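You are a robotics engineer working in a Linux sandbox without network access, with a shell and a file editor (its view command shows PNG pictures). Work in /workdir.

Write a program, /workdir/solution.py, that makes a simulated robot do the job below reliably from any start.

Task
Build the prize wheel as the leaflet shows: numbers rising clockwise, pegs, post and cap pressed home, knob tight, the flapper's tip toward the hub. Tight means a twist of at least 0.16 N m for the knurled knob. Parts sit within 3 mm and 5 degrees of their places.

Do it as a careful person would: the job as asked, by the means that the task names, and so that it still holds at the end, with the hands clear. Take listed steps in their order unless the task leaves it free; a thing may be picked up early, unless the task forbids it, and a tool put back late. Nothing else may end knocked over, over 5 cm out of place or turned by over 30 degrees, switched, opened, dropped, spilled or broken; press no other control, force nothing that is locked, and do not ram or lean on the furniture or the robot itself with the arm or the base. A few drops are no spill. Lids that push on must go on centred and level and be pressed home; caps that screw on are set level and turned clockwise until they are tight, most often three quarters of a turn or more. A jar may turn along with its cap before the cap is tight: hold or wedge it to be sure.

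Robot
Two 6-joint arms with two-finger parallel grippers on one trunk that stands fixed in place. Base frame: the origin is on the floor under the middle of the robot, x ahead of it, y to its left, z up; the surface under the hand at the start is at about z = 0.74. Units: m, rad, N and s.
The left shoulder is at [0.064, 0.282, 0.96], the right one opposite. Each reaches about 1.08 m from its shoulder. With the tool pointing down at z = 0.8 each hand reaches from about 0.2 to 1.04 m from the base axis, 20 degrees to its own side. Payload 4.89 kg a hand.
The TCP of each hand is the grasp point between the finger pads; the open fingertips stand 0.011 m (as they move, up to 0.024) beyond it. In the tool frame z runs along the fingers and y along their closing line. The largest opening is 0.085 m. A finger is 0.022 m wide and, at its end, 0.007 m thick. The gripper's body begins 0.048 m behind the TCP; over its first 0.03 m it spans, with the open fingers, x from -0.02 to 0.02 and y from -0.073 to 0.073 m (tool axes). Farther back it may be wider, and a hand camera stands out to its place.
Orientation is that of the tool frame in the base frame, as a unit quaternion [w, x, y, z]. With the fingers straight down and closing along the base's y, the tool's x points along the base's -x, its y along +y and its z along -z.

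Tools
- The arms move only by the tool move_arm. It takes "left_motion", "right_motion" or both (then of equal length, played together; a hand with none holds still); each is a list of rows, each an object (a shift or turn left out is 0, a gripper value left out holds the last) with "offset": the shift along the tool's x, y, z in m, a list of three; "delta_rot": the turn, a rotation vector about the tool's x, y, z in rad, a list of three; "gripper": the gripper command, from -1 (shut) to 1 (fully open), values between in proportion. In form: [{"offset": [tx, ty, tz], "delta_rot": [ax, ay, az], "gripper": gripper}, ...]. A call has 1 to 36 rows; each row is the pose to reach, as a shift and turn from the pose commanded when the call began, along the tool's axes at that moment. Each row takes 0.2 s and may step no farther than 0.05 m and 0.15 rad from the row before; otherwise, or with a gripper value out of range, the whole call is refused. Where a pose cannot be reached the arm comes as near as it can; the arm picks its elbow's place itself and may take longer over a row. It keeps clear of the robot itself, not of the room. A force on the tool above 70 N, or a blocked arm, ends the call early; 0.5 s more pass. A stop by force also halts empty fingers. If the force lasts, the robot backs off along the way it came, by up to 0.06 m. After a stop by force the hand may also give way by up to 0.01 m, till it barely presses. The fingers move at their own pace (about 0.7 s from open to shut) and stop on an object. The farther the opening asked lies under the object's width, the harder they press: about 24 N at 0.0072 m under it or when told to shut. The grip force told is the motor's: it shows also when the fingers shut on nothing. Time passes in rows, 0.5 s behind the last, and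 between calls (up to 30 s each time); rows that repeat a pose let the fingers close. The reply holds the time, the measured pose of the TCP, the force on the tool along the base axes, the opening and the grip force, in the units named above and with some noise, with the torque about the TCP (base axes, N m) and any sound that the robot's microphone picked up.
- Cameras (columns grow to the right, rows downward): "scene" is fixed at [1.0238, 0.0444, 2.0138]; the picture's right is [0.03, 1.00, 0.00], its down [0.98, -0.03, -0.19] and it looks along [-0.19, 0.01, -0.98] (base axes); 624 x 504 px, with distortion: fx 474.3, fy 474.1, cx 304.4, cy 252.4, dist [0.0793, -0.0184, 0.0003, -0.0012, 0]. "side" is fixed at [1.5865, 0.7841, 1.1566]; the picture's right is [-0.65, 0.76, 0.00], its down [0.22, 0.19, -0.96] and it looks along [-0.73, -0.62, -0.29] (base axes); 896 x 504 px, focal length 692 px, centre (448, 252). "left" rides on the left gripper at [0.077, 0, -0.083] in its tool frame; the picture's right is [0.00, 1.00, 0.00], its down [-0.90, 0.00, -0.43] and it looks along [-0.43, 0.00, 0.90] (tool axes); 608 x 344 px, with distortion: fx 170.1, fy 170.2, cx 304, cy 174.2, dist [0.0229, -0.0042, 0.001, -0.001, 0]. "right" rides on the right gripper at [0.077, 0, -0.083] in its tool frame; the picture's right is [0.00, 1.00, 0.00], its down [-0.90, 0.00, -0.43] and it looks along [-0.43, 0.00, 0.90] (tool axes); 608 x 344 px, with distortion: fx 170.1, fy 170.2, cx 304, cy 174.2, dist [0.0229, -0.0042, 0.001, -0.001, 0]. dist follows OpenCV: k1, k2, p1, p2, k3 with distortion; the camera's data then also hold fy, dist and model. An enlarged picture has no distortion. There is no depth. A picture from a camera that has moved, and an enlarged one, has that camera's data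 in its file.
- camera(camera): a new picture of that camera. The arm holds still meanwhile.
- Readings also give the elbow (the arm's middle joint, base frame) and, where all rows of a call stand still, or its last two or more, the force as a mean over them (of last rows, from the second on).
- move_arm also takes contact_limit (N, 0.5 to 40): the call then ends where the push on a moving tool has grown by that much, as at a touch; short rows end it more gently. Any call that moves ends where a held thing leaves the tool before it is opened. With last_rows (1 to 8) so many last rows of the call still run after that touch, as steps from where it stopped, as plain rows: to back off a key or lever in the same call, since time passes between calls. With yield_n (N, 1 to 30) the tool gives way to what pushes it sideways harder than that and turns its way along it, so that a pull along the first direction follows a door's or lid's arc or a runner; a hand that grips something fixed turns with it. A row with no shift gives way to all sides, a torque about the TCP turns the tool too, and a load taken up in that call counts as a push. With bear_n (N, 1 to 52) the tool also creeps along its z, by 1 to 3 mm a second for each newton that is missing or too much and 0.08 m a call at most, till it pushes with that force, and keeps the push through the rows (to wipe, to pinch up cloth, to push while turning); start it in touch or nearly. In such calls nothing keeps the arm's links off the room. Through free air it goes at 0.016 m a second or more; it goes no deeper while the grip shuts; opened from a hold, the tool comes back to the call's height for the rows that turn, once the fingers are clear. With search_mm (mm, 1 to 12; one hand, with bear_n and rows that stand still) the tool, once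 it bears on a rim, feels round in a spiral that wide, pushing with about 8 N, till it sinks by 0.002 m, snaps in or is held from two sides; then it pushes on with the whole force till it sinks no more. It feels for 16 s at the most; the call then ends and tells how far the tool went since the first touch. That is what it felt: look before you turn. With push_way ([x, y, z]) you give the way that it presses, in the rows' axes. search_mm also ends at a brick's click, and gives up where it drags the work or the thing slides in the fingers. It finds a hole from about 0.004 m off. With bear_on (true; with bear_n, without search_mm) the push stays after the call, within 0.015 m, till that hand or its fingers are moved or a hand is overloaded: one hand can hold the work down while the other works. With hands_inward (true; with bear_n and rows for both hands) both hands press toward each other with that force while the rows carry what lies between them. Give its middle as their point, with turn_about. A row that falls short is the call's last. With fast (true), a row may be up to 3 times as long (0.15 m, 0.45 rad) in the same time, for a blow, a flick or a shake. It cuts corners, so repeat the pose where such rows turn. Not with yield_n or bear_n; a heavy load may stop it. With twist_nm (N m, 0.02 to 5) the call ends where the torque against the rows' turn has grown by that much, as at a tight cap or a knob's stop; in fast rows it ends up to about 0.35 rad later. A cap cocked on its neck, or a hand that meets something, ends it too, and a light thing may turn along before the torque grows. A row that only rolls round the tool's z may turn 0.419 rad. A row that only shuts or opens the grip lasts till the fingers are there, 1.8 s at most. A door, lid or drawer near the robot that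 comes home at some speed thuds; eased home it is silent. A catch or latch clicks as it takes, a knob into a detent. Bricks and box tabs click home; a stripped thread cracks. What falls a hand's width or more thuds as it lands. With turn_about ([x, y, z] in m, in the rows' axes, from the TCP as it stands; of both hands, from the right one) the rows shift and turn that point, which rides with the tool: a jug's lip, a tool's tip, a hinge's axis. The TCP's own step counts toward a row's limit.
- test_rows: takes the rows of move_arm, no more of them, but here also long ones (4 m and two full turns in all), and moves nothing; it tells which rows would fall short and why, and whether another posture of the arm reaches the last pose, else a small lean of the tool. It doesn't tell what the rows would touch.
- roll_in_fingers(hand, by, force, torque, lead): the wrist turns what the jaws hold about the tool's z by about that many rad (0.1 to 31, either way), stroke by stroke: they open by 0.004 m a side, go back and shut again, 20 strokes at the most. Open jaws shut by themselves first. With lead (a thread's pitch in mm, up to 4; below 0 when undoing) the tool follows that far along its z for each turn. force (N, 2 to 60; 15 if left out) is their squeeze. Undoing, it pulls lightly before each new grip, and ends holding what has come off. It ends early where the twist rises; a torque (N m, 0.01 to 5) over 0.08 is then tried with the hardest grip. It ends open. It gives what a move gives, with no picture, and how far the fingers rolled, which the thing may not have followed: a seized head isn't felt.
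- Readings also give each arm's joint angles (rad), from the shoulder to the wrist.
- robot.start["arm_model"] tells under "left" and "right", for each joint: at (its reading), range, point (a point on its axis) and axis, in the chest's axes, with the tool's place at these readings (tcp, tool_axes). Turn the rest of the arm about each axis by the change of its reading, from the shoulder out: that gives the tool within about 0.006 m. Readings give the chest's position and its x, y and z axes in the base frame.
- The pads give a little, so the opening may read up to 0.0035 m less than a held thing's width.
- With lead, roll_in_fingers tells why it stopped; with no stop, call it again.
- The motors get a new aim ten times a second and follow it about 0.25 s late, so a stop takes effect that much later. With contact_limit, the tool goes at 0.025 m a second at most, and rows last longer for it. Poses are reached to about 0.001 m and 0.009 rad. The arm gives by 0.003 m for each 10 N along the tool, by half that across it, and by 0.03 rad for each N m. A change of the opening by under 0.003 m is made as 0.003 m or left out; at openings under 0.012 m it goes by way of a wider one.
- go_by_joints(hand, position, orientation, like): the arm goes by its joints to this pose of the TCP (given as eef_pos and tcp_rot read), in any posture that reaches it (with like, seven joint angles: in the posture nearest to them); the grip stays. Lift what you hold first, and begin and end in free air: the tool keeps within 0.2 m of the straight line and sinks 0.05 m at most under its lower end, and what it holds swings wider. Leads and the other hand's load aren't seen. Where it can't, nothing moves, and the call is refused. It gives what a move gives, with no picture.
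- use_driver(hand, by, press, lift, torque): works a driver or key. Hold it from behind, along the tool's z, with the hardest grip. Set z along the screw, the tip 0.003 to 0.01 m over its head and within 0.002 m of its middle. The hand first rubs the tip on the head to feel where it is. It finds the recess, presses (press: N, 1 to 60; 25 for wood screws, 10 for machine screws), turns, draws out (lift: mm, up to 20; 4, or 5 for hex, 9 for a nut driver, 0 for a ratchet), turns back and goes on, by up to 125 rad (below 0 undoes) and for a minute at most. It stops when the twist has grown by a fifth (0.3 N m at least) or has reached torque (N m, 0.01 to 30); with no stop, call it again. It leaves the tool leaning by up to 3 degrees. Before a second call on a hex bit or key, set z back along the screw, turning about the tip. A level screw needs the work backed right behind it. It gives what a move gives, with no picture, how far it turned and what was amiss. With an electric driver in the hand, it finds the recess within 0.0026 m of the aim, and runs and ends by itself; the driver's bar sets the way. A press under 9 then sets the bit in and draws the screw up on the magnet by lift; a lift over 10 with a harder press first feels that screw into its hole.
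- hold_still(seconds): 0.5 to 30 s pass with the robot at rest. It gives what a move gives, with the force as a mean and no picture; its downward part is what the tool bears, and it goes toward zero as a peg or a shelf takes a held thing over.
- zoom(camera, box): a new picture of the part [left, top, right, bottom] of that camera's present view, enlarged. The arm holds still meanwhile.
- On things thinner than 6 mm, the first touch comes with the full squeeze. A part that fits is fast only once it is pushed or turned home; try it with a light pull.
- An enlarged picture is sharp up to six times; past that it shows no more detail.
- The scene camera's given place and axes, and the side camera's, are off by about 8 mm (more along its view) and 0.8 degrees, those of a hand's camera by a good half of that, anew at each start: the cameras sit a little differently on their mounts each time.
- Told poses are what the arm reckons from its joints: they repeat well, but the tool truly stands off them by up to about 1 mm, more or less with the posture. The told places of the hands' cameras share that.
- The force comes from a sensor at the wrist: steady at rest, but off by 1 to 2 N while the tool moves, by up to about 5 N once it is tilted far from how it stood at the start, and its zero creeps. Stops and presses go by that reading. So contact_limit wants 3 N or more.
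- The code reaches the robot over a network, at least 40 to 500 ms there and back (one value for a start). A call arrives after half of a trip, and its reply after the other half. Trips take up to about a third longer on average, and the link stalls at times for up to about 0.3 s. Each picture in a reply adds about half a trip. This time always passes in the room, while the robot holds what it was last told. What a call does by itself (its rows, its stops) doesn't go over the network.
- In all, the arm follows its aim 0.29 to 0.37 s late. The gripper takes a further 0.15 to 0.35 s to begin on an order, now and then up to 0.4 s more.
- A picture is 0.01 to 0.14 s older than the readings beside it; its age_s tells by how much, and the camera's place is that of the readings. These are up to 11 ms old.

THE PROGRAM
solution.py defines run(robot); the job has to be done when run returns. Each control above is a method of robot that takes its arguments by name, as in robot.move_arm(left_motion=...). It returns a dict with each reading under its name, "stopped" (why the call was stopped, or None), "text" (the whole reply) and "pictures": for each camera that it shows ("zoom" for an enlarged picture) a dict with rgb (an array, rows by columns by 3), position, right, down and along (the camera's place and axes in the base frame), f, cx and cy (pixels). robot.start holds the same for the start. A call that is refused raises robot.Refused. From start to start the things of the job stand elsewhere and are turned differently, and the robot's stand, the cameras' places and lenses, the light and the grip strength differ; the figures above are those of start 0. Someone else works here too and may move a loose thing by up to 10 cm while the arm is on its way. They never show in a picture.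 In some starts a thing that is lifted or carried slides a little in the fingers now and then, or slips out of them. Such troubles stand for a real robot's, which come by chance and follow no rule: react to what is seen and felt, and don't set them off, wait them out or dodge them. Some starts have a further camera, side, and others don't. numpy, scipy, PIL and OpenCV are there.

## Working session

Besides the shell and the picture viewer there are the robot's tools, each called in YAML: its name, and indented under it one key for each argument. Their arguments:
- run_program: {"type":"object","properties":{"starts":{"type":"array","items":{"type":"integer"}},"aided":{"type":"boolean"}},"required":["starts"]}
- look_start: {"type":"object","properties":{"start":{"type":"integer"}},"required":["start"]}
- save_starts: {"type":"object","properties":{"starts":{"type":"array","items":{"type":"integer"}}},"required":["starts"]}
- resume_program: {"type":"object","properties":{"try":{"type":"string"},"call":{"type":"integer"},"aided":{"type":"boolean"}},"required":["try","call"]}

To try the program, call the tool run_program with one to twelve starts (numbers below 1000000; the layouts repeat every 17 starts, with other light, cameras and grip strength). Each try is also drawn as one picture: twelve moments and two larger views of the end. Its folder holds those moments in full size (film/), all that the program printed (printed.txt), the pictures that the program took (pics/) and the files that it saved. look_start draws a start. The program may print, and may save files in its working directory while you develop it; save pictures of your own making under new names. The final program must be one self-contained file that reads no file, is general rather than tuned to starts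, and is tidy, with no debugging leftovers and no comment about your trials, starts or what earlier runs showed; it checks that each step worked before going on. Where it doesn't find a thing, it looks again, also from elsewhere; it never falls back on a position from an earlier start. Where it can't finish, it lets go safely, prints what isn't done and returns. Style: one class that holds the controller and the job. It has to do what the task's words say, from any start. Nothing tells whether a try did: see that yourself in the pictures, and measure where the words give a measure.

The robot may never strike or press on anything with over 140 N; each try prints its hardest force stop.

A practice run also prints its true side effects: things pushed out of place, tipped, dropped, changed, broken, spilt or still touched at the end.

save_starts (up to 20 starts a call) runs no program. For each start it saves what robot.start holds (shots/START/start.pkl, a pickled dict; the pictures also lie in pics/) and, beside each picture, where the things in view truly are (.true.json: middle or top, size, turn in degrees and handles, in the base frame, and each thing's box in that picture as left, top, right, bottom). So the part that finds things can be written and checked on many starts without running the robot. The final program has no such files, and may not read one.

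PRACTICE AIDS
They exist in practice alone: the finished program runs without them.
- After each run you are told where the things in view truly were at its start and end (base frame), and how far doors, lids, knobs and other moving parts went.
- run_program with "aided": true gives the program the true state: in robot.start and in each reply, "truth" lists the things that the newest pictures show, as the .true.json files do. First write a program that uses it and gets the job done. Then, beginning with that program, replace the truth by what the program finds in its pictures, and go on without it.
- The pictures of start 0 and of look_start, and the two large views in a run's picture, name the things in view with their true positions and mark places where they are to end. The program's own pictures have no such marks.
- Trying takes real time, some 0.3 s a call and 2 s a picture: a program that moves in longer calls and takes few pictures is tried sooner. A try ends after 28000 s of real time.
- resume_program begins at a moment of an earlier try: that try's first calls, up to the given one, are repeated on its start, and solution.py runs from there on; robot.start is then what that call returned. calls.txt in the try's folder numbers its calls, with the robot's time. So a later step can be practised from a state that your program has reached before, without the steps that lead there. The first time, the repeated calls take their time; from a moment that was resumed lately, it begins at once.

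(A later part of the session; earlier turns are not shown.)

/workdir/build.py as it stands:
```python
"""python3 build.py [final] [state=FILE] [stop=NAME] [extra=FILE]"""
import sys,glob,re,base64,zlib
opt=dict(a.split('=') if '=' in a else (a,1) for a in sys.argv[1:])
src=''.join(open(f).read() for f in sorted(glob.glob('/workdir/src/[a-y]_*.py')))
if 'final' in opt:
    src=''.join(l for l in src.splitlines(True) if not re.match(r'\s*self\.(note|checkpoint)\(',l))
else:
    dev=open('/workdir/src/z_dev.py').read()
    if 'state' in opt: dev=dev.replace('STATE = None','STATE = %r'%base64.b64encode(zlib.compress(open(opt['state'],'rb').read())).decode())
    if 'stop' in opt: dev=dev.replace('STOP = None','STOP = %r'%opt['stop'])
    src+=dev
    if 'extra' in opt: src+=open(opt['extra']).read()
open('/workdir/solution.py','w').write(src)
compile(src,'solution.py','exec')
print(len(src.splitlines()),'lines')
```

```bash
cd /workdir && cat src/c_link.py src/d_arm.py src/g_plan.py
```

```text
class Trouble(Exception):
    """A step did not work out."""


class WheelBuilder:
    """The controller and the job."""

    def __init__(self, robot):
        self.robot = robot
        self.reading = dict(robot.start)
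        self.lens = {camera: self.view_of(robot.start["pictures"][camera]) for camera in ("scene", *HANDS)}
        self.mount = {hand: inverse(self.tool(hand)) @ self.lens[hand].told for hand in HANDS}
        self.trim = dict.fromkeys(self.lens, np.eye(4))  # from each camera's told pose to its true one
        self.unloaded = dict.fromkeys(HANDS, np.zeros(3))  # the force that each hand reads in free air
        self.things = {}
        self.held = None
        self.home = set()  # the parts that are pressed or screwed home
        self.focus = None  # the part that is being fitted or pressed
        self.table = None
        self.ghosts = []  # places where a close look did not bear the scene camera out
        self.doubt = 0  # setbacks since the last progress; they make the planner try other ways
        self.chance = np.random.default_rng(0)

    def set_thing(self, name, T, seat=None):
        """Records where a thing is. A seat is its pose on the thing that carries it."""
        skirt = SKIRT if name == "wheel" and seat is not None else []
        sort = self.sort_at(name, T)
        self.things[name] = Record(T=T, seat=seat, sort=sort, solids=placed(sort.body.solids + skirt, T))
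        for other, thing in self.things.items():
            if thing.seat is not None and SEATS[other][0] == name:
                self.set_thing(other, T @ thing.seat, thing.seat)

    def move_thing(self, name, T):
        seat = self.things[name].seat
        self.set_thing(name, T, seat if seat is None else inverse(self.things[SEATS[name][0]].T) @ T)

    def forget(self, name):
        self.things.pop(name, None)
        self.home.discard(name)

    def fitted(self, name):
        return name in self.things and self.things[name].seat is not None

    @staticmethod
    def sort_at(name, T):
        return min([KINDS[name], *FALLEN.get(name, ())], key=lambda sort: abs(sort.rest[2, 2] - T[2, 2]))

    def sorts(self, name):
        """The ways in which a loose part may rest. It may have fallen over if its step has had a setback."""
        return [KINDS[name], *(FALLEN.get(name, ()) if self.doubt and name in self.due() else ())]

    # ------------------------------------------------------------ moving

    def call(self, control, **arguments):
        try:
            reply = getattr(self.robot, control)(**arguments)
        except self.robot.Refused as refusal:
            raise Trouble(f"{control} was refused: {refusal}")
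        self.reading.update(reply)
        if "snap" in str(reply.get("heard")):
            self.home.add(self.focus)
        if self.held:
            name, hand = self.held.name, self.held.hand
            self.set_thing(name, self.tool(hand) @ self.held.grip)
            if "left the tool" in str(reply.get("stopped")) or self.width(hand) < self.held.width - 5 * MM:
                self.note("DROP", name, self.things[name].T)
                self.held = None
                self.forget(name)
                raise Trouble(f"the {name} slipped out of the fingers")
        return reply

    def tool(self, hand):
        return pose(self.reading[hand + "_eef_pos"], Rotation.from_quat(np.roll(self.reading[hand + "_tcp_rot"], -1)).as_matrix())

    def width(self, hand):
        return self.reading[hand + "_width"]

    def force(self, hand):
        return self.reading[hand + "_force"] - self.unloaded[hand]

    def rows(self, hand, tools, width=None):
        local = inverse(self.tool(hand)) @ np.array(tools)
        grip = {} if width is None else dict(gripper=float(np.clip(2 * width / OPEN - 1, -1, 1)))
        return [dict(offset=T[:3, 3].tolist(), delta_rot=w.tolist(), **grip) for T, w in zip(local, rotvec(local))]

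    def move(self, hand, tools, width=None, **options):
        """Plays one row for each pose. Returns whether a touch ended it, as was asked."""
        stopped = self.call("move_arm", **{hand + "_motion": self.rows(hand, tools, width)}, **options)["stopped"]
        if stopped and "as was asked" not in stopped and "search_mm" not in options:
            raise Trouble(f"the {hand} hand was {stopped}")
        return bool(stopped)

    def follow(self, hand, way, width=None, pace=1.0, **options):
        """Moves the tool along a list of close poses. Returns whether a touch ended it."""
        way = np.array(way)
        steps = np.maximum(norm(np.diff(way[:, :3, 3], axis=0)) / ROW_SHIFT,
                           norm(rotvec(way[1:] @ np.linalg.inv(way[:-1]))) / ROW_TURN) / pace
        done = np.r_[0, np.cumsum(steps + 1e-9)]
        marks = np.interp(np.linspace(0, done[-1], int(done[-1]) + 2)[1:], done, np.arange(len(way)))
        tools = [nudged(way[k], twist_between(way[k], way[k + 1]) * (mark - k))
                 for mark, k in zip(marks, np.minimum(np.int32(marks), len(way) - 2))]
        while tools:
            near = norm(rotvec(inverse(self.tool(hand)) @ np.array(tools[:35]))) < 2.0
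            count = np.r_[near, False].argmin()
            batch, tools = tools[:count], tools[count:]
            if self.move(hand, batch + batch[-1:], width, **options):
                return True
            if norm(self.tool(hand)[:3, 3] - batch[-1][:3, 3]) > 8 * MM and not options:
                raise Trouble(f"the {hand} hand fell short")
        return False

    def slide(self, hand, goal, width=None, **options):
        """Moves the tool in a straight line. Returns whether a touch ended it."""
        return self.follow(hand, self.line(self.tool(hand), goal), width, **options)

    def go(self, hand, way, width=None, pace=1.0):
        """Moves the tool through free air, along a way or straight to a pose."""
        self.follow(hand, way if way.ndim == 3 else self.line(self.tool(hand), way), width, pace)
        self.unloaded[hand] = np.array(self.reading[hand + "_force"])

    def grip(self, hand, width):
        self.move(hand, [self.tool(hand)], width)

    def relax(self, hand):
        """Takes back the push of the arm, which gives like a spring."""
        for _ in range(3):
            if norm(self.force(hand)) > 3:
                self.move(hand, [shift(*self.force(hand) * GIVE) @ self.tool(hand)] * 2)

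    def travel(self, hand, goal, width=None):
        """Parks the other hand and brings this one to a pose, over or around all things."""
        other = HANDS[hand == "left"]
        if norm(twist_between(self.tool(other), PARKED[other])) > 0.03:
            self.go(other, self.route(other, PARKED[other], self.width(other)))
        off = twist_between(self.tool(hand), goal)
        if norm(off[:3]) > 2 * MM or norm(off[3:]) > 0.02 or (width is not None and abs(width - self.width(hand)) > 4 * MM):
            self.go(hand, self.route(hand, goal, max(self.width(hand), width or 0)), width)

    def park(self):
        self.travel("left", PARKED["left"])

    def rise(self):
        """Lifts both hands from where they start and parks them, clear of the view and of all things."""
        motions = {}
        for hand in HANDS:
            start, end = self.tool(hand), PARKED[hand]
            top = pose((*start[:2, 3], end[2, 3]), start[:3, :3])
            tools = [nudged(a, twist_between(a, b) * k / count) for a, b, count in ((start, top, 4), (top, end, 12))
                     for k in range(1, count + 1)]
            motions[hand + "_motion"] = self.rows(hand, tools + [end])
        self.call("move_arm", **motions)

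    # ------------------------------------------------------------ the arms and the room around them

    @staticmethod
    def joints_for(hand, tools):
        """Pan, lift, elbow, pitch, bend and roll that give the tool these poses, elbow up."""
        x, z, place = (tools[..., :3, k] * MIRROR[hand] for k in (0, 2, 3))
        wrist = place - HAND_LENGTH * z - SHOULDER
        pan = np.arctan2(wrist[..., 1], wrist[..., 0]) - np.arcsin(WRIST_ASIDE / np.maximum(norm(wrist[..., :2]), WRIST_ASIDE))
        out = np.stack([np.cos(pan), np.sin(pan), 0 * pan], -1)
        bend = np.arccos(np.clip((z * np.cross(UP, out)).sum(-1), -1, 1))
        pitch = np.arctan2(-(z * out).sum(-1), -z[..., 2])
        back = np.sin(pitch)[..., None] * UP - np.cos(pitch)[..., None] * out
        far, high = ((wrist + WRIST_LINK * back) * out).sum(-1), wrist[..., 2] + WRIST_LINK * back[..., 2]
        elbow = np.arccos(np.clip((far ** 2 + high ** 2 - UPPER_ARM ** 2 - FOREARM ** 2) / (2 * UPPER_ARM * FOREARM), -1, 1))
        lift = np.arctan2(far, high) - np.arctan2(FOREARM * np.sin(elbow), UPPER_ARM + FOREARM * np.cos(elbow))
        roll = np.arctan2((z * np.cross(back, x)).sum(-1), (back * x).sum(-1))
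        return np.stack([pan, lift, elbow, pitch, bend, roll], -1)

    @staticmethod
    def arm_at(hand, joints):
        """The tool's poses at rows of joints, and the centres of the spheres that fill the arm."""
        (s1, s2, _, s4, s5, s6), (c1, c2, _, c4, c5, c6) = np.sin(joints).T[..., None], np.cos(joints).T[..., None]
        slope = joints[:, 1:3].sum(1)[:, None]
        out, aside = np.c_[c1, s1, 0 * c1], np.c_[-s1, c1, 0 * c1]
        upper, fore = UPPER_ARM * (s2 * out + c2 * UP), FOREARM * (np.sin(slope) * out + np.cos(slope) * UP)
        link = c4 * out - s4 * UP
        z = c5 * aside - s5 * (s4 * out + c4 * UP)
        x = -c6 * link - s6 * np.cross(z, link)
        limbs = np.stack([upper, fore, aside, WRIST_LINK * link], 1)
        place = SHOULDER + upper + fore + WRIST_ASIDE * aside + WRIST_LINK * link + HAND_LENGTH * z
        x, z, place = (v * MIRROR[hand] for v in (x, z, place))
        tools = np.tile(np.eye(4), (len(joints), 1, 1))
        tools[:, :3] = np.stack([x, np.cross(z, x), z, place], -1)
        return tools, (SHOULDER + ARM_SPHERES[:, :4] @ limbs) * MIRROR[hand]

    def in_range(self, joints):
        return ((joints > JOINT_LIMITS[0]) & (joints < JOINT_LIMITS[1])).all(-1)

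    def solids(self, without=()):
        return [s for name, thing in self.things.items() if name not in without for s in thing.solids]

    def room(self, hand, tools, spheres, solids, most=12 * MM):
        """The free room around each sphere of the hand and the arm, at each pose of the tool."""
        centres = np.concatenate([spheres[:, :3] @ tools[:, :3, :3].transpose(0, 2, 1) + tools[:, None, :3, 3],
                                  self.arm_at(hand, self.joints_for(hand, tools))[1]], 1)
        radii = np.r_[spheres[:, 3], ARM_SPHERES[:, 4]]
        room = gaps(solids + BODY[hand], centres.reshape(-1, 3), np.tile(radii, len(tools)), most).reshape(centres.shape[:2])
        over_table = centres[..., 2] - radii - TABLE - np.where(radii > 40 * MM, 15 * MM, 0)
        return np.where((over_table < 0) | (radii > 20 * MM), np.minimum(room, over_table), room)

    def effort(self, hand, tools, width, solids):
        """How awkward it is to bring the tool straight down to each pose; infinite where it can't be done."""
        joints, above = self.joints_for(hand, tools), self.joints_for(hand, shift(z=HOVER) @ tools)
        able = self.in_range(joints) & self.in_range(above) & (np.abs(joints - above)[:, 5] < 1)
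        cost = np.full(len(tools), np.inf)
        if able.any():
            spheres = hand_spheres(width)
            wanted = np.r_[np.maximum(2 * MM + 0.08 * norm(spheres[:, :3]), 5 * MM), [26 * MM] * len(ARM_SPHERES)]
            room = self.room(hand, tools[able], spheres, solids, 26 * MM)
            tight = np.maximum(1 - room / wanted, 0) ** 3
            _, _, elbow, _, bend, roll = joints[able].T
            posture = 0.02 * roll ** 2 + 0.3 * (bend - np.pi / 2) ** 2 + 2 * np.maximum(elbow - 2.2, 0) \
                + 2 * np.maximum(0.55 - np.minimum(elbow, above[able, 2]), 0)
            blocked = (room < np.where(wanted > 20 * MM, -9 * MM, 0.8 * MM)).any(1)
            cost[able] = np.where(blocked, np.inf, posture + 0.1 * tight.sum(1) + 1.5 * tight[:, wanted > 8 * MM].max(1)
                                  + GRAZE_COST * (room.min(1) < 0.8 * MM))
        return cost + 0.4 * self.doubt * self.chance.random(len(cost))

    def possible(self, hand, tool, width, solids):
        """Whether a pose that differs a little from the planned one will still do."""
        return self.in_range(self.joints_for(hand, tool)) and self.room(hand, tool[None], hand_spheres(width), solids).min() > -4 * MM

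    @staticmethod
    def line(start, goal):
        twist = twist_between(start, goal)
        count = int(max(norm(twist[:3]) / (5 * MM), norm(twist[3:]) / 0.03)) + 1
        return np.array([nudged(start, twist * k / count) for k in range(count + 1)])

    def column(self, hand, tool, height):
        """The joints that raise the tool to a height: straight up, but inward where the arm is too short."""
        joints = self.joints_for(hand, self.line(tool, shift(z=max(height - tool[2, 3], 0)) @ tool))
        joints[:, 1:3] += np.maximum(min(0.3, joints[0, 2]) - joints[:, 2:3], 0) * (-0.48, 1)
        return joints

    def load_spheres(self):
        """Spheres, in the tool's frame, around the part that is held."""
        edges = KINDS[self.held.name].body.edges[:, :3]
        points = carry(self.held.grip, edges[::len(edges) // 100 + 1])
        return np.c_[points, np.full(len(points), 1 * MM)]

    def route(self, hand, goal, width):
        """The lowest free way to the goal: up, over by the joints, and down."""
        start, spheres, solids = self.tool(hand), hand_spheres(width), self.solids()
        if self.held and self.held.hand == hand:
            spheres, solids = np.vstack([spheres, self.load_spheres()]), self.solids([self.held.name])
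        ways = []
        for height in TABLE + np.array([0.0, 0.1, 0.13, 0.16, 0.2, 0.25, 0.31, 0.38, 0.45]):
            up, down = self.column(hand, start, height), self.column(hand, goal, height)[::-1]
            count = int(np.abs(down[0] - up[-1]) @ (1, 0.7, 0.5, 0.4, 0.3, 0.15) / 0.012) + 2
            way = self.arm_at(hand, np.vstack([up, np.linspace(up[-1], down[0], count), down]))[0]
            room = self.room(hand, way, spheres, solids + GROUND, WAY_ROOM).min(1)
            gone = np.r_[0, np.cumsum(norm(np.diff(way[:, :3, 3], axis=0)))]
            wanted = np.minimum(np.minimum(room[0] + 0.1 * gone, room[-1] + 0.1 * (gone[-1] - gone)), WAY_ROOM)
            ways.append(((room - wanted).min(), room.min() - min(room[0], room[-1], 3 * MM), way))
            if ways[-1][0] > -2 * MM:
                return way
        _, spare, way = max(ways, key=lambda entry: entry[1] + 0.1 * entry[0])
        if spare < -2 * MM:
            raise Trouble(f"the {hand} hand has no free way")
        return way

    # ------------------------------------------------------------ planning

    def seats(self, name):
        """The poses, in the frame of the thing that takes it, in which the part may be fitted."""
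        host, seats = SEATS[name]
        if name in SEGMENTS[1:]:
            first = self.things[SEGMENTS[0]].seat
            seats = np.array([turn(z=-60 * DEG * SEGMENTS.index(name)) @ first])
        for peg in PEGS if name in PEGS else ():
            if self.fitted(peg):
                seats = seats[norm(seats[:, :3, 3] - self.things[peg].seat[:3, 3]) > 20 * MM]
        return host, seats

    def hold_costs(self, name, poses, solids, wanted=True):
        """For each hand, grasp and pose of the part, the effort of holding it there."""
        holds = self.things[name].sort.holds
        costs = np.full((2, len(holds), len(poses)), np.inf)
        for k, hand in enumerate(HANDS):
            for width in {hold.span for hold in holds}:
                chosen = np.flatnonzero(np.broadcast_to(wanted, costs.shape[:2])[k] & [hold.span == width for hold in holds])
                if len(chosen):
                    tools = np.vstack([poses @ holds[g].tool for g in chosen])
                    costs[k, chosen] = self.effort(hand, tools, width + 6 * MM, solids).reshape(len(chosen), -1)
        return costs

    def takes(self, name, T, solids):
        """The alike poses of a part that rests at T, and the effort of taking it by each hand and grasp."""
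        sort = self.things[name].sort
        poses = T @ ROUND if sort.turns == 1 else T[None]
        extra = [abs(hold.tilt) / (45 * DEG) * (0.9 if sort.rest[2, 2] > 0.5 else 0.1) + hold.rough for hold in sort.holds]
        return poses, self.hold_costs(name, poses, solids) + np.c_[extra]

    def fit_holds(self, name):
        """Which grasps will do for fitting a part. A leaning hand has to see the part from its side."""
        holds = self.things[name].sort.holds
        tools, fine = np.array([hold.tool for hold in holds]), np.array([not hold.rough for hold in holds])
        lean = np.arccos(-tools[:, 2, 2].clip(-1, 1))
        return fine & ((lean < 25 * DEG) | ((lean < 66 * DEG) & (tools[:, 2, 0] < 0)))

    def finishes(self, name, wanted):
        """For each hand and grasp the least effort of fitting the part, its seat, and by how much the
        wheel has to be turned first."""
        host, seats = self.seats(name)
        wanted = wanted & self.fit_holds(name)
        start = self.things[host].T
        best = Record(cost=np.full(wanted.shape, np.inf), seat=np.zeros((*wanted.shape, 4, 4)), turn=np.zeros(wanted.shape))
        period = 360 if name in SEGMENTS[1:] or (name in PEGS and len(seats) < len(SEATS[name][1])) else 60
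        for angle in wrap(np.arange(0, period if host == "wheel" else 1, 30) * DEG, period * DEG):
            self.move_thing(host, start @ turn(z=angle))
            costs = self.hold_costs(name, self.things[host].T @ seats, self.solids([name]), wanted)
            least = costs.min(2) + (angle != 0) * (TURN_COST + 0.1 * abs(angle))
            better = least < best.cost
            best.cost[better], best.seat[better], best.turn[better] = least[better], seats[costs.argmin(2)][better], angle
            if best.cost.min() < TURN_COST:
                break
        self.move_thing(host, start)
        return best

    def free_spots(self, name):
        """Places on the table, handy for either arm or both, where the part is in nothing's way."""
        spots = grid(*[np.arange(low + 0.08, high - 0.08, 0.02) for low, high in self.table.T])
        centres = np.c_[spots, np.full(len(spots), TABLE + 8 * MM)]
        solids = self.solids([name]) + placed(BUILT, self.things["base"].T)
        spare = gaps(solids, centres, np.full(len(spots), KINDS[name].radius), 0.06)
        remote = 0.3 * norm(spots - self.things["base"].T[:2, 3])
        awkward = np.array([np.abs(norm(spots - (SHOULDER * MIRROR[hand])[:2]) - 0.58) for hand in HANDS])
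        chosen = []
        for demerit in np.repeat([awkward.max(0), *awkward], 4, 0):
            merit = np.where(spare > 15 * MM, 3 * spare - demerit - remote, -np.inf)
            for spot in chosen:
                merit[norm(spots - spot) < 0.07] = -np.inf
            if np.isfinite(merit.max()):
                chosen.append(spots[merit.argmax()])
        return chosen

    def plan(self, name, aside=False):
        """The part's next move: into its seat, else to a place from where it can get there. None if no
        hand can get at it."""
        sort, solids = self.things[name].sort, self.solids([name])
        poses, take = self.takes(name, self.things[name].T, solids)
        first = take.min(2)

        def move(costs, **rest):
            k, g = np.unravel_index(costs.argmin(), costs.shape)
            return Record(name=name, hand=HANDS[k], hold=sort.holds[g], part=poses[take[k, g].argmin()],
                          cost=costs[k, g], **{key: value[k, g] for key, value in rest.items()})

        best = self.plan_drag(name) if (first > DRAG_COST).all() and len(sort.pulls) else Record(cost=np.inf)
        if np.isfinite(first).any():
            last = np.where([self.fit_holds(name) | (sort.righted is not None)] * 2, 0, np.inf)
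            if not aside and sort.righted is None:
                end = self.finishes(name, np.isfinite(first))
                best = min(best, move(first + end.cost, seat=end.seat, turn=end.turn), key=lambda move: move.cost)
                if best.cost < STAGE_COST + first.min() + 0.5:
                    return best
                last = self.finishes(name, np.ones(first.shape, bool)).cost
            handy = np.isfinite(first) & (first.argsort(1).argsort(1) < 10)
            for spot in self.free_spots(name):
                poses_there = shift(*spot, TABLE) @ spins(12) @ (sort.rest if sort.righted is None else sort.righted)
                there = self.hold_costs(name, poses_there, solids, handy | np.isfinite(last))
                onward = (there + last[..., None]).min((0, 1))
                costs = first[..., None] + there + (onward.min() if sort.turns == 1 else onward) + STAGE_COST
                if costs.min() < best.cost:
                    best = move(costs.min(2), place=poses_there[costs.argmin(2)])
        return best if np.isfinite(best.cost) else None

    def drag_tips(self, name):
        """Poses of the shut hand with its fingertips on a part's top, and how ill each suits a pull."""
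        corners = carry(self.things[name].T, KINDS[name].corners)
        face = corners[corners[:, 2] > corners[:, 2].max() - 0.5 * MM]
        middle, height = (face.min(0) + face.max(0)) / 2, face[0, 2] - TABLE
        outward = face[np.unique((face[:, :2] @ polar(1, np.arange(8) * 45 * DEG).T).argmax(0))] - middle
        offsets = np.vstack([np.zeros(3), 0.8 * outward if KINDS[name].radius > 2 * height else np.zeros((0, 3))])
        tips = [(shift(*middle + offset) @ ROUND @ DOWN @ turn(y=tilt) @ shift(PAD_HALF * np.sign(tilt), 0, -fingertip(0)),
                 np.full(len(ROUND), 40 * norm(offset) + 0.3 * abs(tilt)))
                for offset in offsets for tilt in np.outer((-1, 1), (0, 25, 36, 47, 56)).ravel()[1:] * DEG]
        return map(np.concatenate, zip(*tips))

    def plan_drag(self, name):
        """How a fingertip can pull a part over the table to where a hand can take it, or nearer to that."""
        sort, T, solids = self.things[name].sort, self.things[name].T, self.solids([name])
        tips, demerits = self.drag_tips(name)
        options = [(cost, hand, k) for hand in HANDS for cost, k in
                   sorted(zip(self.effort(hand, tips, 0, solids) + demerits, range(len(tips))))[:6] if np.isfinite(cost)]
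        rim = carry(T, sort.body.edges[::len(sort.body.edges) // 40 + 1, :3])
        best = Record(cost=np.inf)
        for length, angle in grid((0.025, 0.045, 0.07, 0.1, 0.14, 0.18), heading(T @ inverse(sort.rest)) + sort.pulls) if options else ():
            steps = np.array([shift(*polar(share * length, angle)) for share in np.linspace(0, 1, 13)[1:]])
            there = steps[-1] @ T
            swept = np.vstack([carry(step, rim) for step in steps])
            room = gaps(solids, swept, np.zeros(len(swept)), 12 * MM).reshape(len(steps), -1).min(1)
            inside = (there[:2, 3] > self.table[0] + 0.06).all() and (there[:2, 3] < self.table[1] - 0.06).all()
            if not inside or (room < np.minimum(room[0], 6 * MM)).any() or room[0] < 0:
                continue
            far = min(norm(there[:2, 3] - (SHOULDER * MIRROR[hand])[:2]) for hand in HANDS)
            cost = DRAG_COST + 6 * length + self.takes(name, there, solids)[1].min(initial=20 * max(far, 0.8))
            for start, hand, k in options:
                if cost + start < best.cost:
                    total = cost + max(start, self.effort(hand, steps[2::3] @ tips[k], 0, solids).max())
                    if total < best.cost:
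                        best = Record(name=name, hand=hand, tool=tips[k], step=steps[-1], cost=total)
        return best

    def in_the_way(self):
        """The loose parts that would be hard to take once the wheel is on the base."""
        wheel = placed(BUILT, self.things["base"].T)
        names, order = [], [name for name in sum(STEPS[2:], []) if name in self.things]
        for k, name in enumerate(order):
            T = self.things[name].T
            if gaps(wheel, T[None, :3, 3], np.array([KINDS[name].radius]), 1.0)[0] < 0.1 and name != "post":
                others = self.solids(["wheel", *order[:k + 1]])
                before, after = (self.takes(name, T, solids)[1].min(initial=np.inf) for solids in (others, others + wheel))
                if after > min(before + 0.7 + 0.4 * self.doubt, DRAG_COST + GRAZE_COST):
                    names.append(name)
        return names

    def neighbours(self, name):
        """The loose parts next to a part, the nearest first."""
        centre = carry(self.things[name].T, KINDS[name].corners.mean(0))[None]
        apart = {other: gaps(self.things[other].solids, centre, np.array([KINDS[name].radius]), 1.0)[0]
                 for other in SEATS if other in self.things and other != name and not self.fitted(other)}
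        return sorted((other for other in apart if apart[other] < 40 * MM), key=apart.get)

    def choose(self, names):
        """The next move toward fitting the easiest of some alike parts."""
        for name in self.in_the_way() if names == ["wheel"] else ():
            move = self.plan(name, aside=True)
            if move:
                return move
        moves = [move for move in map(self.plan, names) if move]
        if moves:
            return min(moves, key=lambda move: move.cost)
        for other in sum(map(self.neighbours, names), []):
            move = self.plan(other, aside=True)
            if move:
                return move
        raise Trouble(f"no hand can take the {names[0]}")
```

```bash
cd /workdir && sed -i 's/^X, ASKEW, TILT, TOUCH, STEPWISE = .*/X, ASKEW, TILT, TOUCH, STEPWISE = -8, -22, 40, True, False/' view/pinch.py && python3 build.py state=runs/033_start111/state0058.pkl extra=view/pinch.py && cat src/z_dev.py && cat pr.sh && cat view/l1.py
```

```text
1929 lines


# ======== development hooks (not part of the final program)
import base64, pickle, time, traceback, zlib
np.set_printoptions(precision=2, suppress=True, linewidth=200)
STATE = None
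STOP = None


class Dev(WheelBuilder):
    calls = 0
    shots = 0
    truth = {}

    def call(self, control, **arguments):
        self.calls += 1
        reply = super().call(control, **arguments)
        if reply.get("stopped"):
            print("   stop:", str(reply["stopped"])[:110])
        if reply.get("heard"):
            print("[%d] heard" % self.calls, reply["heard"], self.focus)
        if reply.get("truth"):
            self.truth = reply["truth"]
        return reply

    def rise(self):
        if not STATE:
            super().rise()

    def note(self, *args):
        out, T = [], None
        for a in args:
            if isinstance(a, np.ndarray) and a.shape == (4, 4):
                T = a
                out.append("(%.1f %.1f %.1f h%.1f t%.1f)" % (*(a[:3, 3] * 1000 - (0, 0, 740)), heading(a) / DEG, np.arccos(min(a[2, 2], 1)) / DEG))
            elif isinstance(a, Record) and hasattr(a, "rgb"):
                im = np.clip(np.maximum(a.rgb, 0) ** (1 / GAMMA) * 255 - 14, 0, 255).astype(np.uint8)[:, :, ::-1].copy()
                for p in self.seen_edges(a, KINDS[args[1]].body, T)[1]:
                    cv2.circle(im, (int(p[0] * 16), int(p[1] * 16)), 10, (255, 0, 255), -1, cv2.LINE_AA, 4)
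                self.shots += 1
                tag = "v%03d_%s_%s" % (self.shots, args[0], args[1].replace(" ", ""))
                cv2.imwrite(tag + ".jpg", im)
                keep = {**vars(a), "rgb": a.rgb.astype(np.float16)}
                pickle.dump((keep, args[1], T, {n: (t.T, t.seat) for n, t in self.things.items()}, self.held and vars(self.held), {h: self.tool(h) for h in HANDS}), open(tag + ".pkl", "wb"))
                out.append("v%03d" % self.shots)
            elif isinstance(a, Record) and hasattr(a, "step"):
                out.append("%s %s DRAG %s cost %.1f" % (a.name, a.hand, a.step[:2, 3], a.cost))
            elif isinstance(a, Record):
                out.append("%s %s %s tilt %d w%.0f cost %.1f turn %d %s" % (a.name, a.hand, "rough" * a.hold.rough, round(a.hold.tilt / DEG), a.hold.width / MM, a.cost, round(getattr(a, "turn", 0) / DEG), a.place[:2, 3] if hasattr(a, "place") else ""))
            elif isinstance(a, float):
                out.append("%.4g" % a)
            elif isinstance(a, np.ndarray) and args[0] in ('calibrate', 'adjust') and a.shape == (3,):
                out.append(str(a * 1000))
            else:
                out.append(str(a))
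        if args[0] != "find":
            print("[%d %.0fs]" % (self.calls, self.reading["time"]), *out)

    def checkpoint(self):
        keep = {k: v for k, v in vars(self).items() if k not in ("robot", "lens")}
        keep["reading"] = {k: v for k, v in self.reading.items() if k != "pictures"}
        keep["things"] = {n: (t.T, t.seat) for n, t in self.things.items()}
        keep["lens"] = {c: Record(**{**vars(v), "rgb": None}) for c, v in self.lens.items()}
        pickle.dump(keep, open("state%04d.pkl" % self.calls, "wb"))
        print("== checkpoint", self.calls, "real %.0f" % (time.time() - BEGAN))
        if STOP and self.fitted(STOP):
            raise KeyboardInterrupt


def run(robot):
    global BEGAN
    BEGAN = time.time()
    if STATE:
        job = Dev.__new__(Dev)
        vars(job).update(pickle.loads(zlib.decompress(base64.b64decode(STATE))))
        job.robot, things, job.things = robot, job.things, {}
        for name, (T, seat) in things.items():
            job.set_thing(name, T, seat)
        job.reading.update(robot.start)
    else:
        job = Dev(robot)
    try:
        job.build()
    except KeyboardInterrupt:
        pass
    except Exception:
        print(traceback.format_exc()[-700:])
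    print("real %.0f s, %d calls" % (time.time() - BEGAN, job.calls))
    print("\n" * 1900)
#!/bin/bash
# ./pr.sh RUNDIRPREFIX [width] [regex]
cat runs/$1*/printed.txt | grep -v '^ *$' | grep -v 'stop: stopped in row .* hand): the force on the tool changed' | grep -v '^    \|^  File\|^== checkpoint' | grep -E "${3:-.}" | cut -c1-${2:-200}
from i0 import *
import sys
f=sorted(glob.glob('runs/033_start111/state*.pkl'))
S=state(f[int(sys.argv[1])]); print(f[int(sys.argv[1])])
name=max(PEGS,key=lambda n:S.things[n].T[0,3] if n in S.things else 0)
T=S.things[name].T; print(name,T[:3,3],np.arctan2(T[1,2],T[0,2])/DEG)
for n in ('base','leaflet','rack','knob','cap','post'): print(n,S.things[n].T[:3,3],heading(S.things[n].T)/DEG)
rest=KINDS[name].rest; spot=T@inverse(rest)
solids=S.solids([name]); sph=hand_spheres(0.024); nh=len(sph)
small=np.r_[sph[:,3]<0.02,np.zeros(len(ARM_SPHERES),bool)]; big=np.r_[sph[:,3]>=0.02,np.zeros(len(ARM_SPHERES),bool)]; arm=~(small|big)
for hand in HANDS[::-1]:
  print(hand,'rows tilt; cols askew; cell: hand-body/arm room mm')
  asks=(-60,-45,-30,-22,-15,-8,0,8,15,22)
  print('     ',''.join('%10d'%a for a in asks))
  for tilt in (30,35,40,45,50,55,60,65,70,75):
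    row=''
    for ask in asks:
        best=None
        for h in grasps(10,0.8,(0,180),(tilt,),(2,0),ask):
            tool=spot@h.tool
            if tool[0,2]<0 or tool[2,0]<0: continue
            j=S.joints_for(hand,tool)
            r=S.room(hand,tool[None],sph,solids,0.05)[0]
            best='%4.0f/%3.0f%s'%(r[big].min()/MM,r[arm].min()/MM,' ' if S.in_range(j) and S.in_range(S.joints_for(hand,shift(z=HOVER)@tool)) else 'x')
        row+='%10s'%best
    print('%4d '%tilt,row)
```

resume_program:
  try: "033_start111"
  call: 58

```text
start 111: the program ran to its end; ended at 127 s after 12 calls; force stops 0; side effects: wheel peg is still touched; picture: runs/036_start111/film.png
truly, at the start (base frame, m): thrust bearing middle [0.991, -0.019, 0.745], turned -81.0 degrees; wooden wheel middle [0.918, -0.498, 0.752], turned -18.0 degrees; red segment middle [0.826, 0.111, 0.746], turned -89.0 degrees; yellow segment middle [0.668, 0.29, 0.746], turned -16.0 degrees; green segment middle [0.845, 0.319, 0.746], turned 87.0 degrees; white segment middle [1.039, 0.219, 0.746], turned -9.0 degrees; blue segment middle [0.964, 0.07, 0.746], turned -172.0 degrees; orange segment middle [0.933, 0.198, 0.746], turned 106.0 degrees; hub cover middle [0.666, -0.574, 0.748], turned 56.0 degrees; red flapper middle [0.72, 0.162, 0.745], turned -40.0 degrees; brass peg middle [0.738, -0.269, 0.745], turned -112.0 degrees; brass peg middle [0.654, -0.453, 0.745], turned -113.0 degrees; brass peg middle [0.667, -0.371, 0.745], turned 85.0 degrees; brass peg middle [0.593, -0.464, 0.745], turned -94.0 degrees; brass peg middle [1.02, -0.126, 0.745], turned 44.0 degrees; brass peg middle [0.645, -0.238, 0.745], turned 133.0 degrees
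truly, at the end (base frame, m): thrust bearing middle [0.84, -0.14, 0.767], turned -67.0 degrees; wooden wheel middle [0.918, -0.498, 0.752], turned -18.0 degrees; red segment middle [0.826, 0.111, 0.746], turned -89.0 degrees; yellow segment middle [0.668, 0.29, 0.746], turned -16.0 degrees; green segment middle [0.845, 0.319, 0.746], turned 87.0 degrees; white segment middle [1.039, 0.219, 0.746], turned -9.0 degrees; blue segment middle [0.964, 0.07, 0.746], turned -172.0 degrees; orange segment middle [0.933, 0.198, 0.746], turned 106.0 degrees; hub cover middle [0.666, -0.574, 0.748], turned 56.0 degrees; red flapper middle [0.72, 0.162, 0.745], turned -40.0 degrees; brass peg middle [0.738, -0.269, 0.745], turned -112.0 degrees; brass peg middle [0.654, -0.453, 0.745], turned -113.0 degrees; brass peg middle [0.593, -0.464, 0.745], turned -94.0 degrees; brass peg middle [1.002, -0.147, 0.753], turned 115.0 degrees; knurled knob middle [0.694, 0.018, 0.749], turned -104.0 degrees; steel post middle [0.675, -0.085, 0.775], turned 90.0 degrees
[62 116s] locate peg 2 0.976 (1005.7 -139.5 4.8 h43.4 t90.0) v006
arm room 1.4514459365835979
[64 120s] at grasp [ 0.54 -0.3   1.57  2.43  0.35  2.5 ] [ 0.2 -0.3  0. ]
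   stop: stopped in row 2 (right hand): the force on the tool changed by as much as was asked; the commanded pose now l
[65 122s] touch True [ 0.24  0.3  -0.43 -4.09 -4.7  -6.66] [ 0.2 -0.1  0. ]
[67 124s] grip 0 0.01 28.7 [ 0.64  0.4  -0.03 -3.74 -6.55 -6.78] [-0.3 -0.1  0.6]
[69 126s] pulled 0.01 [0. 0. 0.]
real 15 s, 70 calls
```

```bash
cd /workdir && ./pr.sh 033_start111 170 'plan|Setback|at grasp|grip |Not done|built' | head -60; ./pr.sh 033_start94 170 'plan|Setback|at grasp|grip |Not done|built' | head -16;  ./pr.sh 033_start128 170 'plan|Setback|at grasp|grip |Not done|built' | head -50
```

```text
[43 65s] plan bearing left  tilt -35 w48 cost 1.1 turn 0 
[47 85s] at grasp [ 0.31 -0.26  0.88 -4.04 -7.04  4.39] [ 0.2  0.3 -0.1]
[48 88s] grip 0.0477 0.048 [0.2 0.2 2.9]
[58 102s] plan peg 2 right rough tilt -40 w10 cost 5.4 turn 0 [ 0.71 -0.48]
[63 119s] at grasp [ 0.35  0.09  1.14 -0.69  4.98 -6.41] [ 0.1 -0.3  0.3]
[64 121s] grip 0 0.01 [-1.9 -2.6  8.7]
Setback: the fingers missed the peg 2.
[79 130s] plan peg 1 right rough tilt -40 w10 cost 13.7 turn 0 [ 0.55 -0.61]
[83 152s] at grasp [ 0.55  0.27  5.58 -2.95 -5.75  1.16] [ 0.4 -0.4  0. ]
Setback: the fingers met something at the peg 1.
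[97 160s] plan peg 1 right rough tilt -40 w10 cost 13.6 turn 0 [ 0.73 -0.45]
[101 184s] at grasp [ 0.32  0.47  3.18 -2.55 -2.72 -4.87] [0.2 0.4 0.2]
Setback: the fingers met something at the peg 1.
[115 191s] plan peg 1 right rough tilt -40 w10 cost 13.7 turn 0 [ 0.71 -0.48]
Setback: the peg 1 isn't where it was.
[131 218s] plan peg 3 right rough tilt -40 w10 cost 14.1 turn 0 [ 0.53 -0.64]
[133 238s] plan peg 3 right rough tilt -40 w10 cost 14.1 turn 0 [ 0.74 -0.41]
[137 245s] at grasp [ 0.59 -0.87  3.67  1.42 -6.83 -1.26] [ 0.5 -0.8 -0.3]
Setback: the fingers met something at the peg 3.
[151 253s] plan peg 5 right rough tilt -40 w10 cost 13.4 turn 0 [ 0.59 -0.4 ]
Setback: the peg 5 isn't where it was.
[209 320s] plan peg 6 right rough tilt -40 w10 cost 14.3 turn 0 [ 0.72 -0.49]
[214 341s] at grasp [ 0.98 -0.57  3.91  0.6   0.8  -5.53] [0.3 0.1 0. ]
Setback: the fingers met something at the peg 6.
[260 380s] plan peg 6 right rough tilt -40 w10 cost 14.3 turn 0 [ 0.55 -0.61]
[265 400s] at grasp [ 0.59  0.2   3.07  1.08 -3.09  1.92] [ 0.   0.  -0.2]
Setback: the fingers met something at the peg 6.
[312 441s] plan peg 6 right rough tilt -40 w10 cost 14.3 turn 0 [ 0.71 -0.48]
[318 463s] at grasp [ 0.23 -0.63  3.11 -1.86 -3.81 -0.9 ] [-0.2  0.2  0. ]
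Setback: the fingers met something at the peg 6.
[363 500s] plan peg 6 right rough tilt -40 w10 cost 13.5 turn 0 [ 0.73 -0.45]
[368 520s] at grasp [ 0.75 -0.26  2.04  2.21 -0.42  1.9 ] [-0.2  0.  -0.1]
[369 521s] grip 0 0.01 [-1.6 -1.8  8.8]
Setback: the fingers missed the peg 6.
Not done: wheel, segment 1, segment 2, segment 3, segment 4, segment 5, segment 6, peg 1, peg 2, peg 3, peg 4, peg 5, peg 6, cover, knob, post, flapper, cap.
[43 71s] plan bearing left  tilt -35 w48 cost 1.0 turn 0 
[47 95s] at grasp [ 0.4  -0.05  0.15 -1.04  1.67  3.6 ] [-0.3  0.3  0. ]
[48 98s] grip 0.0473 0.048 [-0.2  0.1 -0.2]
[58 114s] plan peg 2 right rough tilt -40 w10 cost 11.7 turn 0 [ 0.71 -0.48]
[63 132s] at grasp [-0.06  0.22  2.28  8.01 -4.33 -4.87] [0.  0.8 0.9]
[64 134s] grip 0.01 0.01 [0.5 0.2 1. ]
[69 146s] plan wheel right  tilt 0 w38 cost 0.0 turn 0 
[73 154s] at grasp [ 0.37 -0.12 -0.84  2.24  1.72  1.19] [ 1.  -1.4 -0.5]
[74 156s] grip 0.0381 0.038 [-0.2 -0.9  0.6]
[94 213s] plan segment 1 left  tilt 0 w53 cost 0.3 turn 0 
[99 227s] at grasp [ 0.48  0.28  0.45  2.83  0.02 -5.17] [-0.4  0.1 -0.2]
[100 230s] grip 0.0529 0.0527 [-0.2  0.  -0.2]
[110 244s] plan segment 2 left  tilt -12 w53 cost 0.6 turn 0 
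[115 255s] at grasp [ 0.05 -0.39  0.53  3.63  0.62  0.58] [-0.2 -0.1  0. ]
[116 258s] grip 0.0529 0.0527 [-0.1 -0.2  0.4]
[127 277s] plan segment 3 left  tilt -45 w53 cost 1.5 turn 0 
[43 63s] plan bearing left  tilt -35 w48 cost 1.1 turn 0 
[47 82s] at grasp [-0.02 -0.02 -0.27  4.72  4.43 -1.22] [ 0.1  0.  -0.1]
[48 84s] grip 0.0476 0.048 [0.2 0.1 0.2]
[66 122s] plan peg 1 right rough tilt -40 w10 cost 5.4 turn 0 [ 0.71 -0.48]
[71 137s] at grasp [ 0.25 -0.17  0.99  5.81 -2.84 -3.34] [ 0.5  0.2 -0.5]
[72 139s] grip 0 0.01 [-2.7 -2.1  8. ]
Setback: the fingers missed the peg 1.
[88 149s] plan peg 5 right rough tilt 40 w10 cost 14.3 turn 0 [ 0.63 -0.01]
[91 168s] plan peg 5 right rough tilt -40 w10 cost 14.1 turn 0 [0.64 0.19]
[96 180s] at grasp [ 0.74  0.1   7.67 -2.37 -1.64 -2.9 ] [-0.3 -0.1 -0.3]
Setback: the fingers met something at the peg 5.
[110 188s] plan peg 5 right rough tilt -40 w10 cost 14.3 turn 0 [0.47 0.16]
[112 205s] plan peg 5 right rough tilt 40 w10 cost 13.4 turn 0 [ 0.72 -0.49]
[117 217s] at grasp [ 0.39 -0.65  6.92 -4.67 -0.31 -3.89] [ 0.  -1.   0.2]
Setback: the fingers met something at the peg 5.
[142 226s] plan peg 4 right rough tilt -40 w10 cost 13.6 turn 0 [ 0.52 -0.61]
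[144 250s] plan peg 4 right rough tilt -40 w10 cost 13.4 turn 0 [ 0.72 -0.49]
[148 257s] at grasp [ 0.36  0.51  6.52 -1.03 -2.7   5.48] [ 0.2  0.  -0.8]
Setback: the fingers met something at the peg 4.
[162 264s] plan peg 4 right rough tilt -40 w10 cost 13.7 turn 0 [ 0.52 -0.61]
[164 282s] plan peg 4 right rough tilt -40 w10 cost 14.1 turn 0 [ 0.76 -0.37]
[168 289s] at grasp [ 0.38  0.09  4.83  1.92 -3.14 -1.06] [-0.3  0.5  0.4]
Setback: the fingers met something at the peg 4.
[182 296s] plan peg 4 right rough tilt 40 w10 cost 14.4 turn 0 [ 0.73 -0.4 ]
[185 316s] plan peg 4 right rough tilt -40 w10 cost 13.9 turn 0 [ 0.74 -0.45]
[190 328s] at grasp [ 0.41 -0.39  4.69 -0.06 -5.62 -0.64] [0.7 0.  0.7]
Setback: the fingers met something at the peg 4.
[214 336s] plan peg 4 right rough tilt -40 w10 cost 13.6 turn 0 [0.47 0.16]
[216 359s] plan peg 4 right rough tilt 40 w10 cost 14.3 turn 0 [ 0.52 -0.65]
[221 371s] at grasp [ 0.34 -0.11  4.91  0.77  1.15 -0.43] [0.2 1.  0. ]
Setback: the fingers met something at the peg 4.
[246 380s] plan peg 4 right rough tilt -40 w10 cost 13.7 turn 0 [ 0.77 -0.38]
[248 402s] plan peg 4 right rough tilt 40 w10 cost 14.7 turn 0 [ 0.52 -0.65]
[253 414s] at grasp [ 1.11 -0.27  4.99  3.07 -6.73 -7.53] [-0.1 -1.2  0.3]
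Setback: the fingers met something at the peg 4.
[268 423s] plan peg 4 right rough tilt 40 w10 cost 14.0 turn 0 [ 0.71 -0.48]
[271 442s] plan peg 4 right rough tilt -40 w10 cost 15.5 turn 0 [ 0.71 -0.48]
[276 453s] at grasp [ 0.24 -0.03  3.54  2.41 -4.95 -1.45] [ 0.4 -0.5  0.3]
Setback: the fingers met something at the peg 4.
[290 461s] plan peg 4 right rough tilt -40 w10 cost 13.4 turn 0 [ 0.76 -0.37]
[292 479s] plan peg 4 right rough tilt -40 w10 cost 13.8 turn 0 [ 0.72 -0.49]
[296 485s] at grasp [ 0.24 -0.37  2.66 -4.02  2.52 -7.01] [-0.6 -0.5 -0.1]
Setback: the fingers met something at the peg 4.
Not done: wheel, segment 1, segment 2, segment 3, segment 4, segment 5, segment 6, peg 1, peg 2, peg 3, peg 4, peg 5, peg 6, cover, knob, post, flapper, cap.
```

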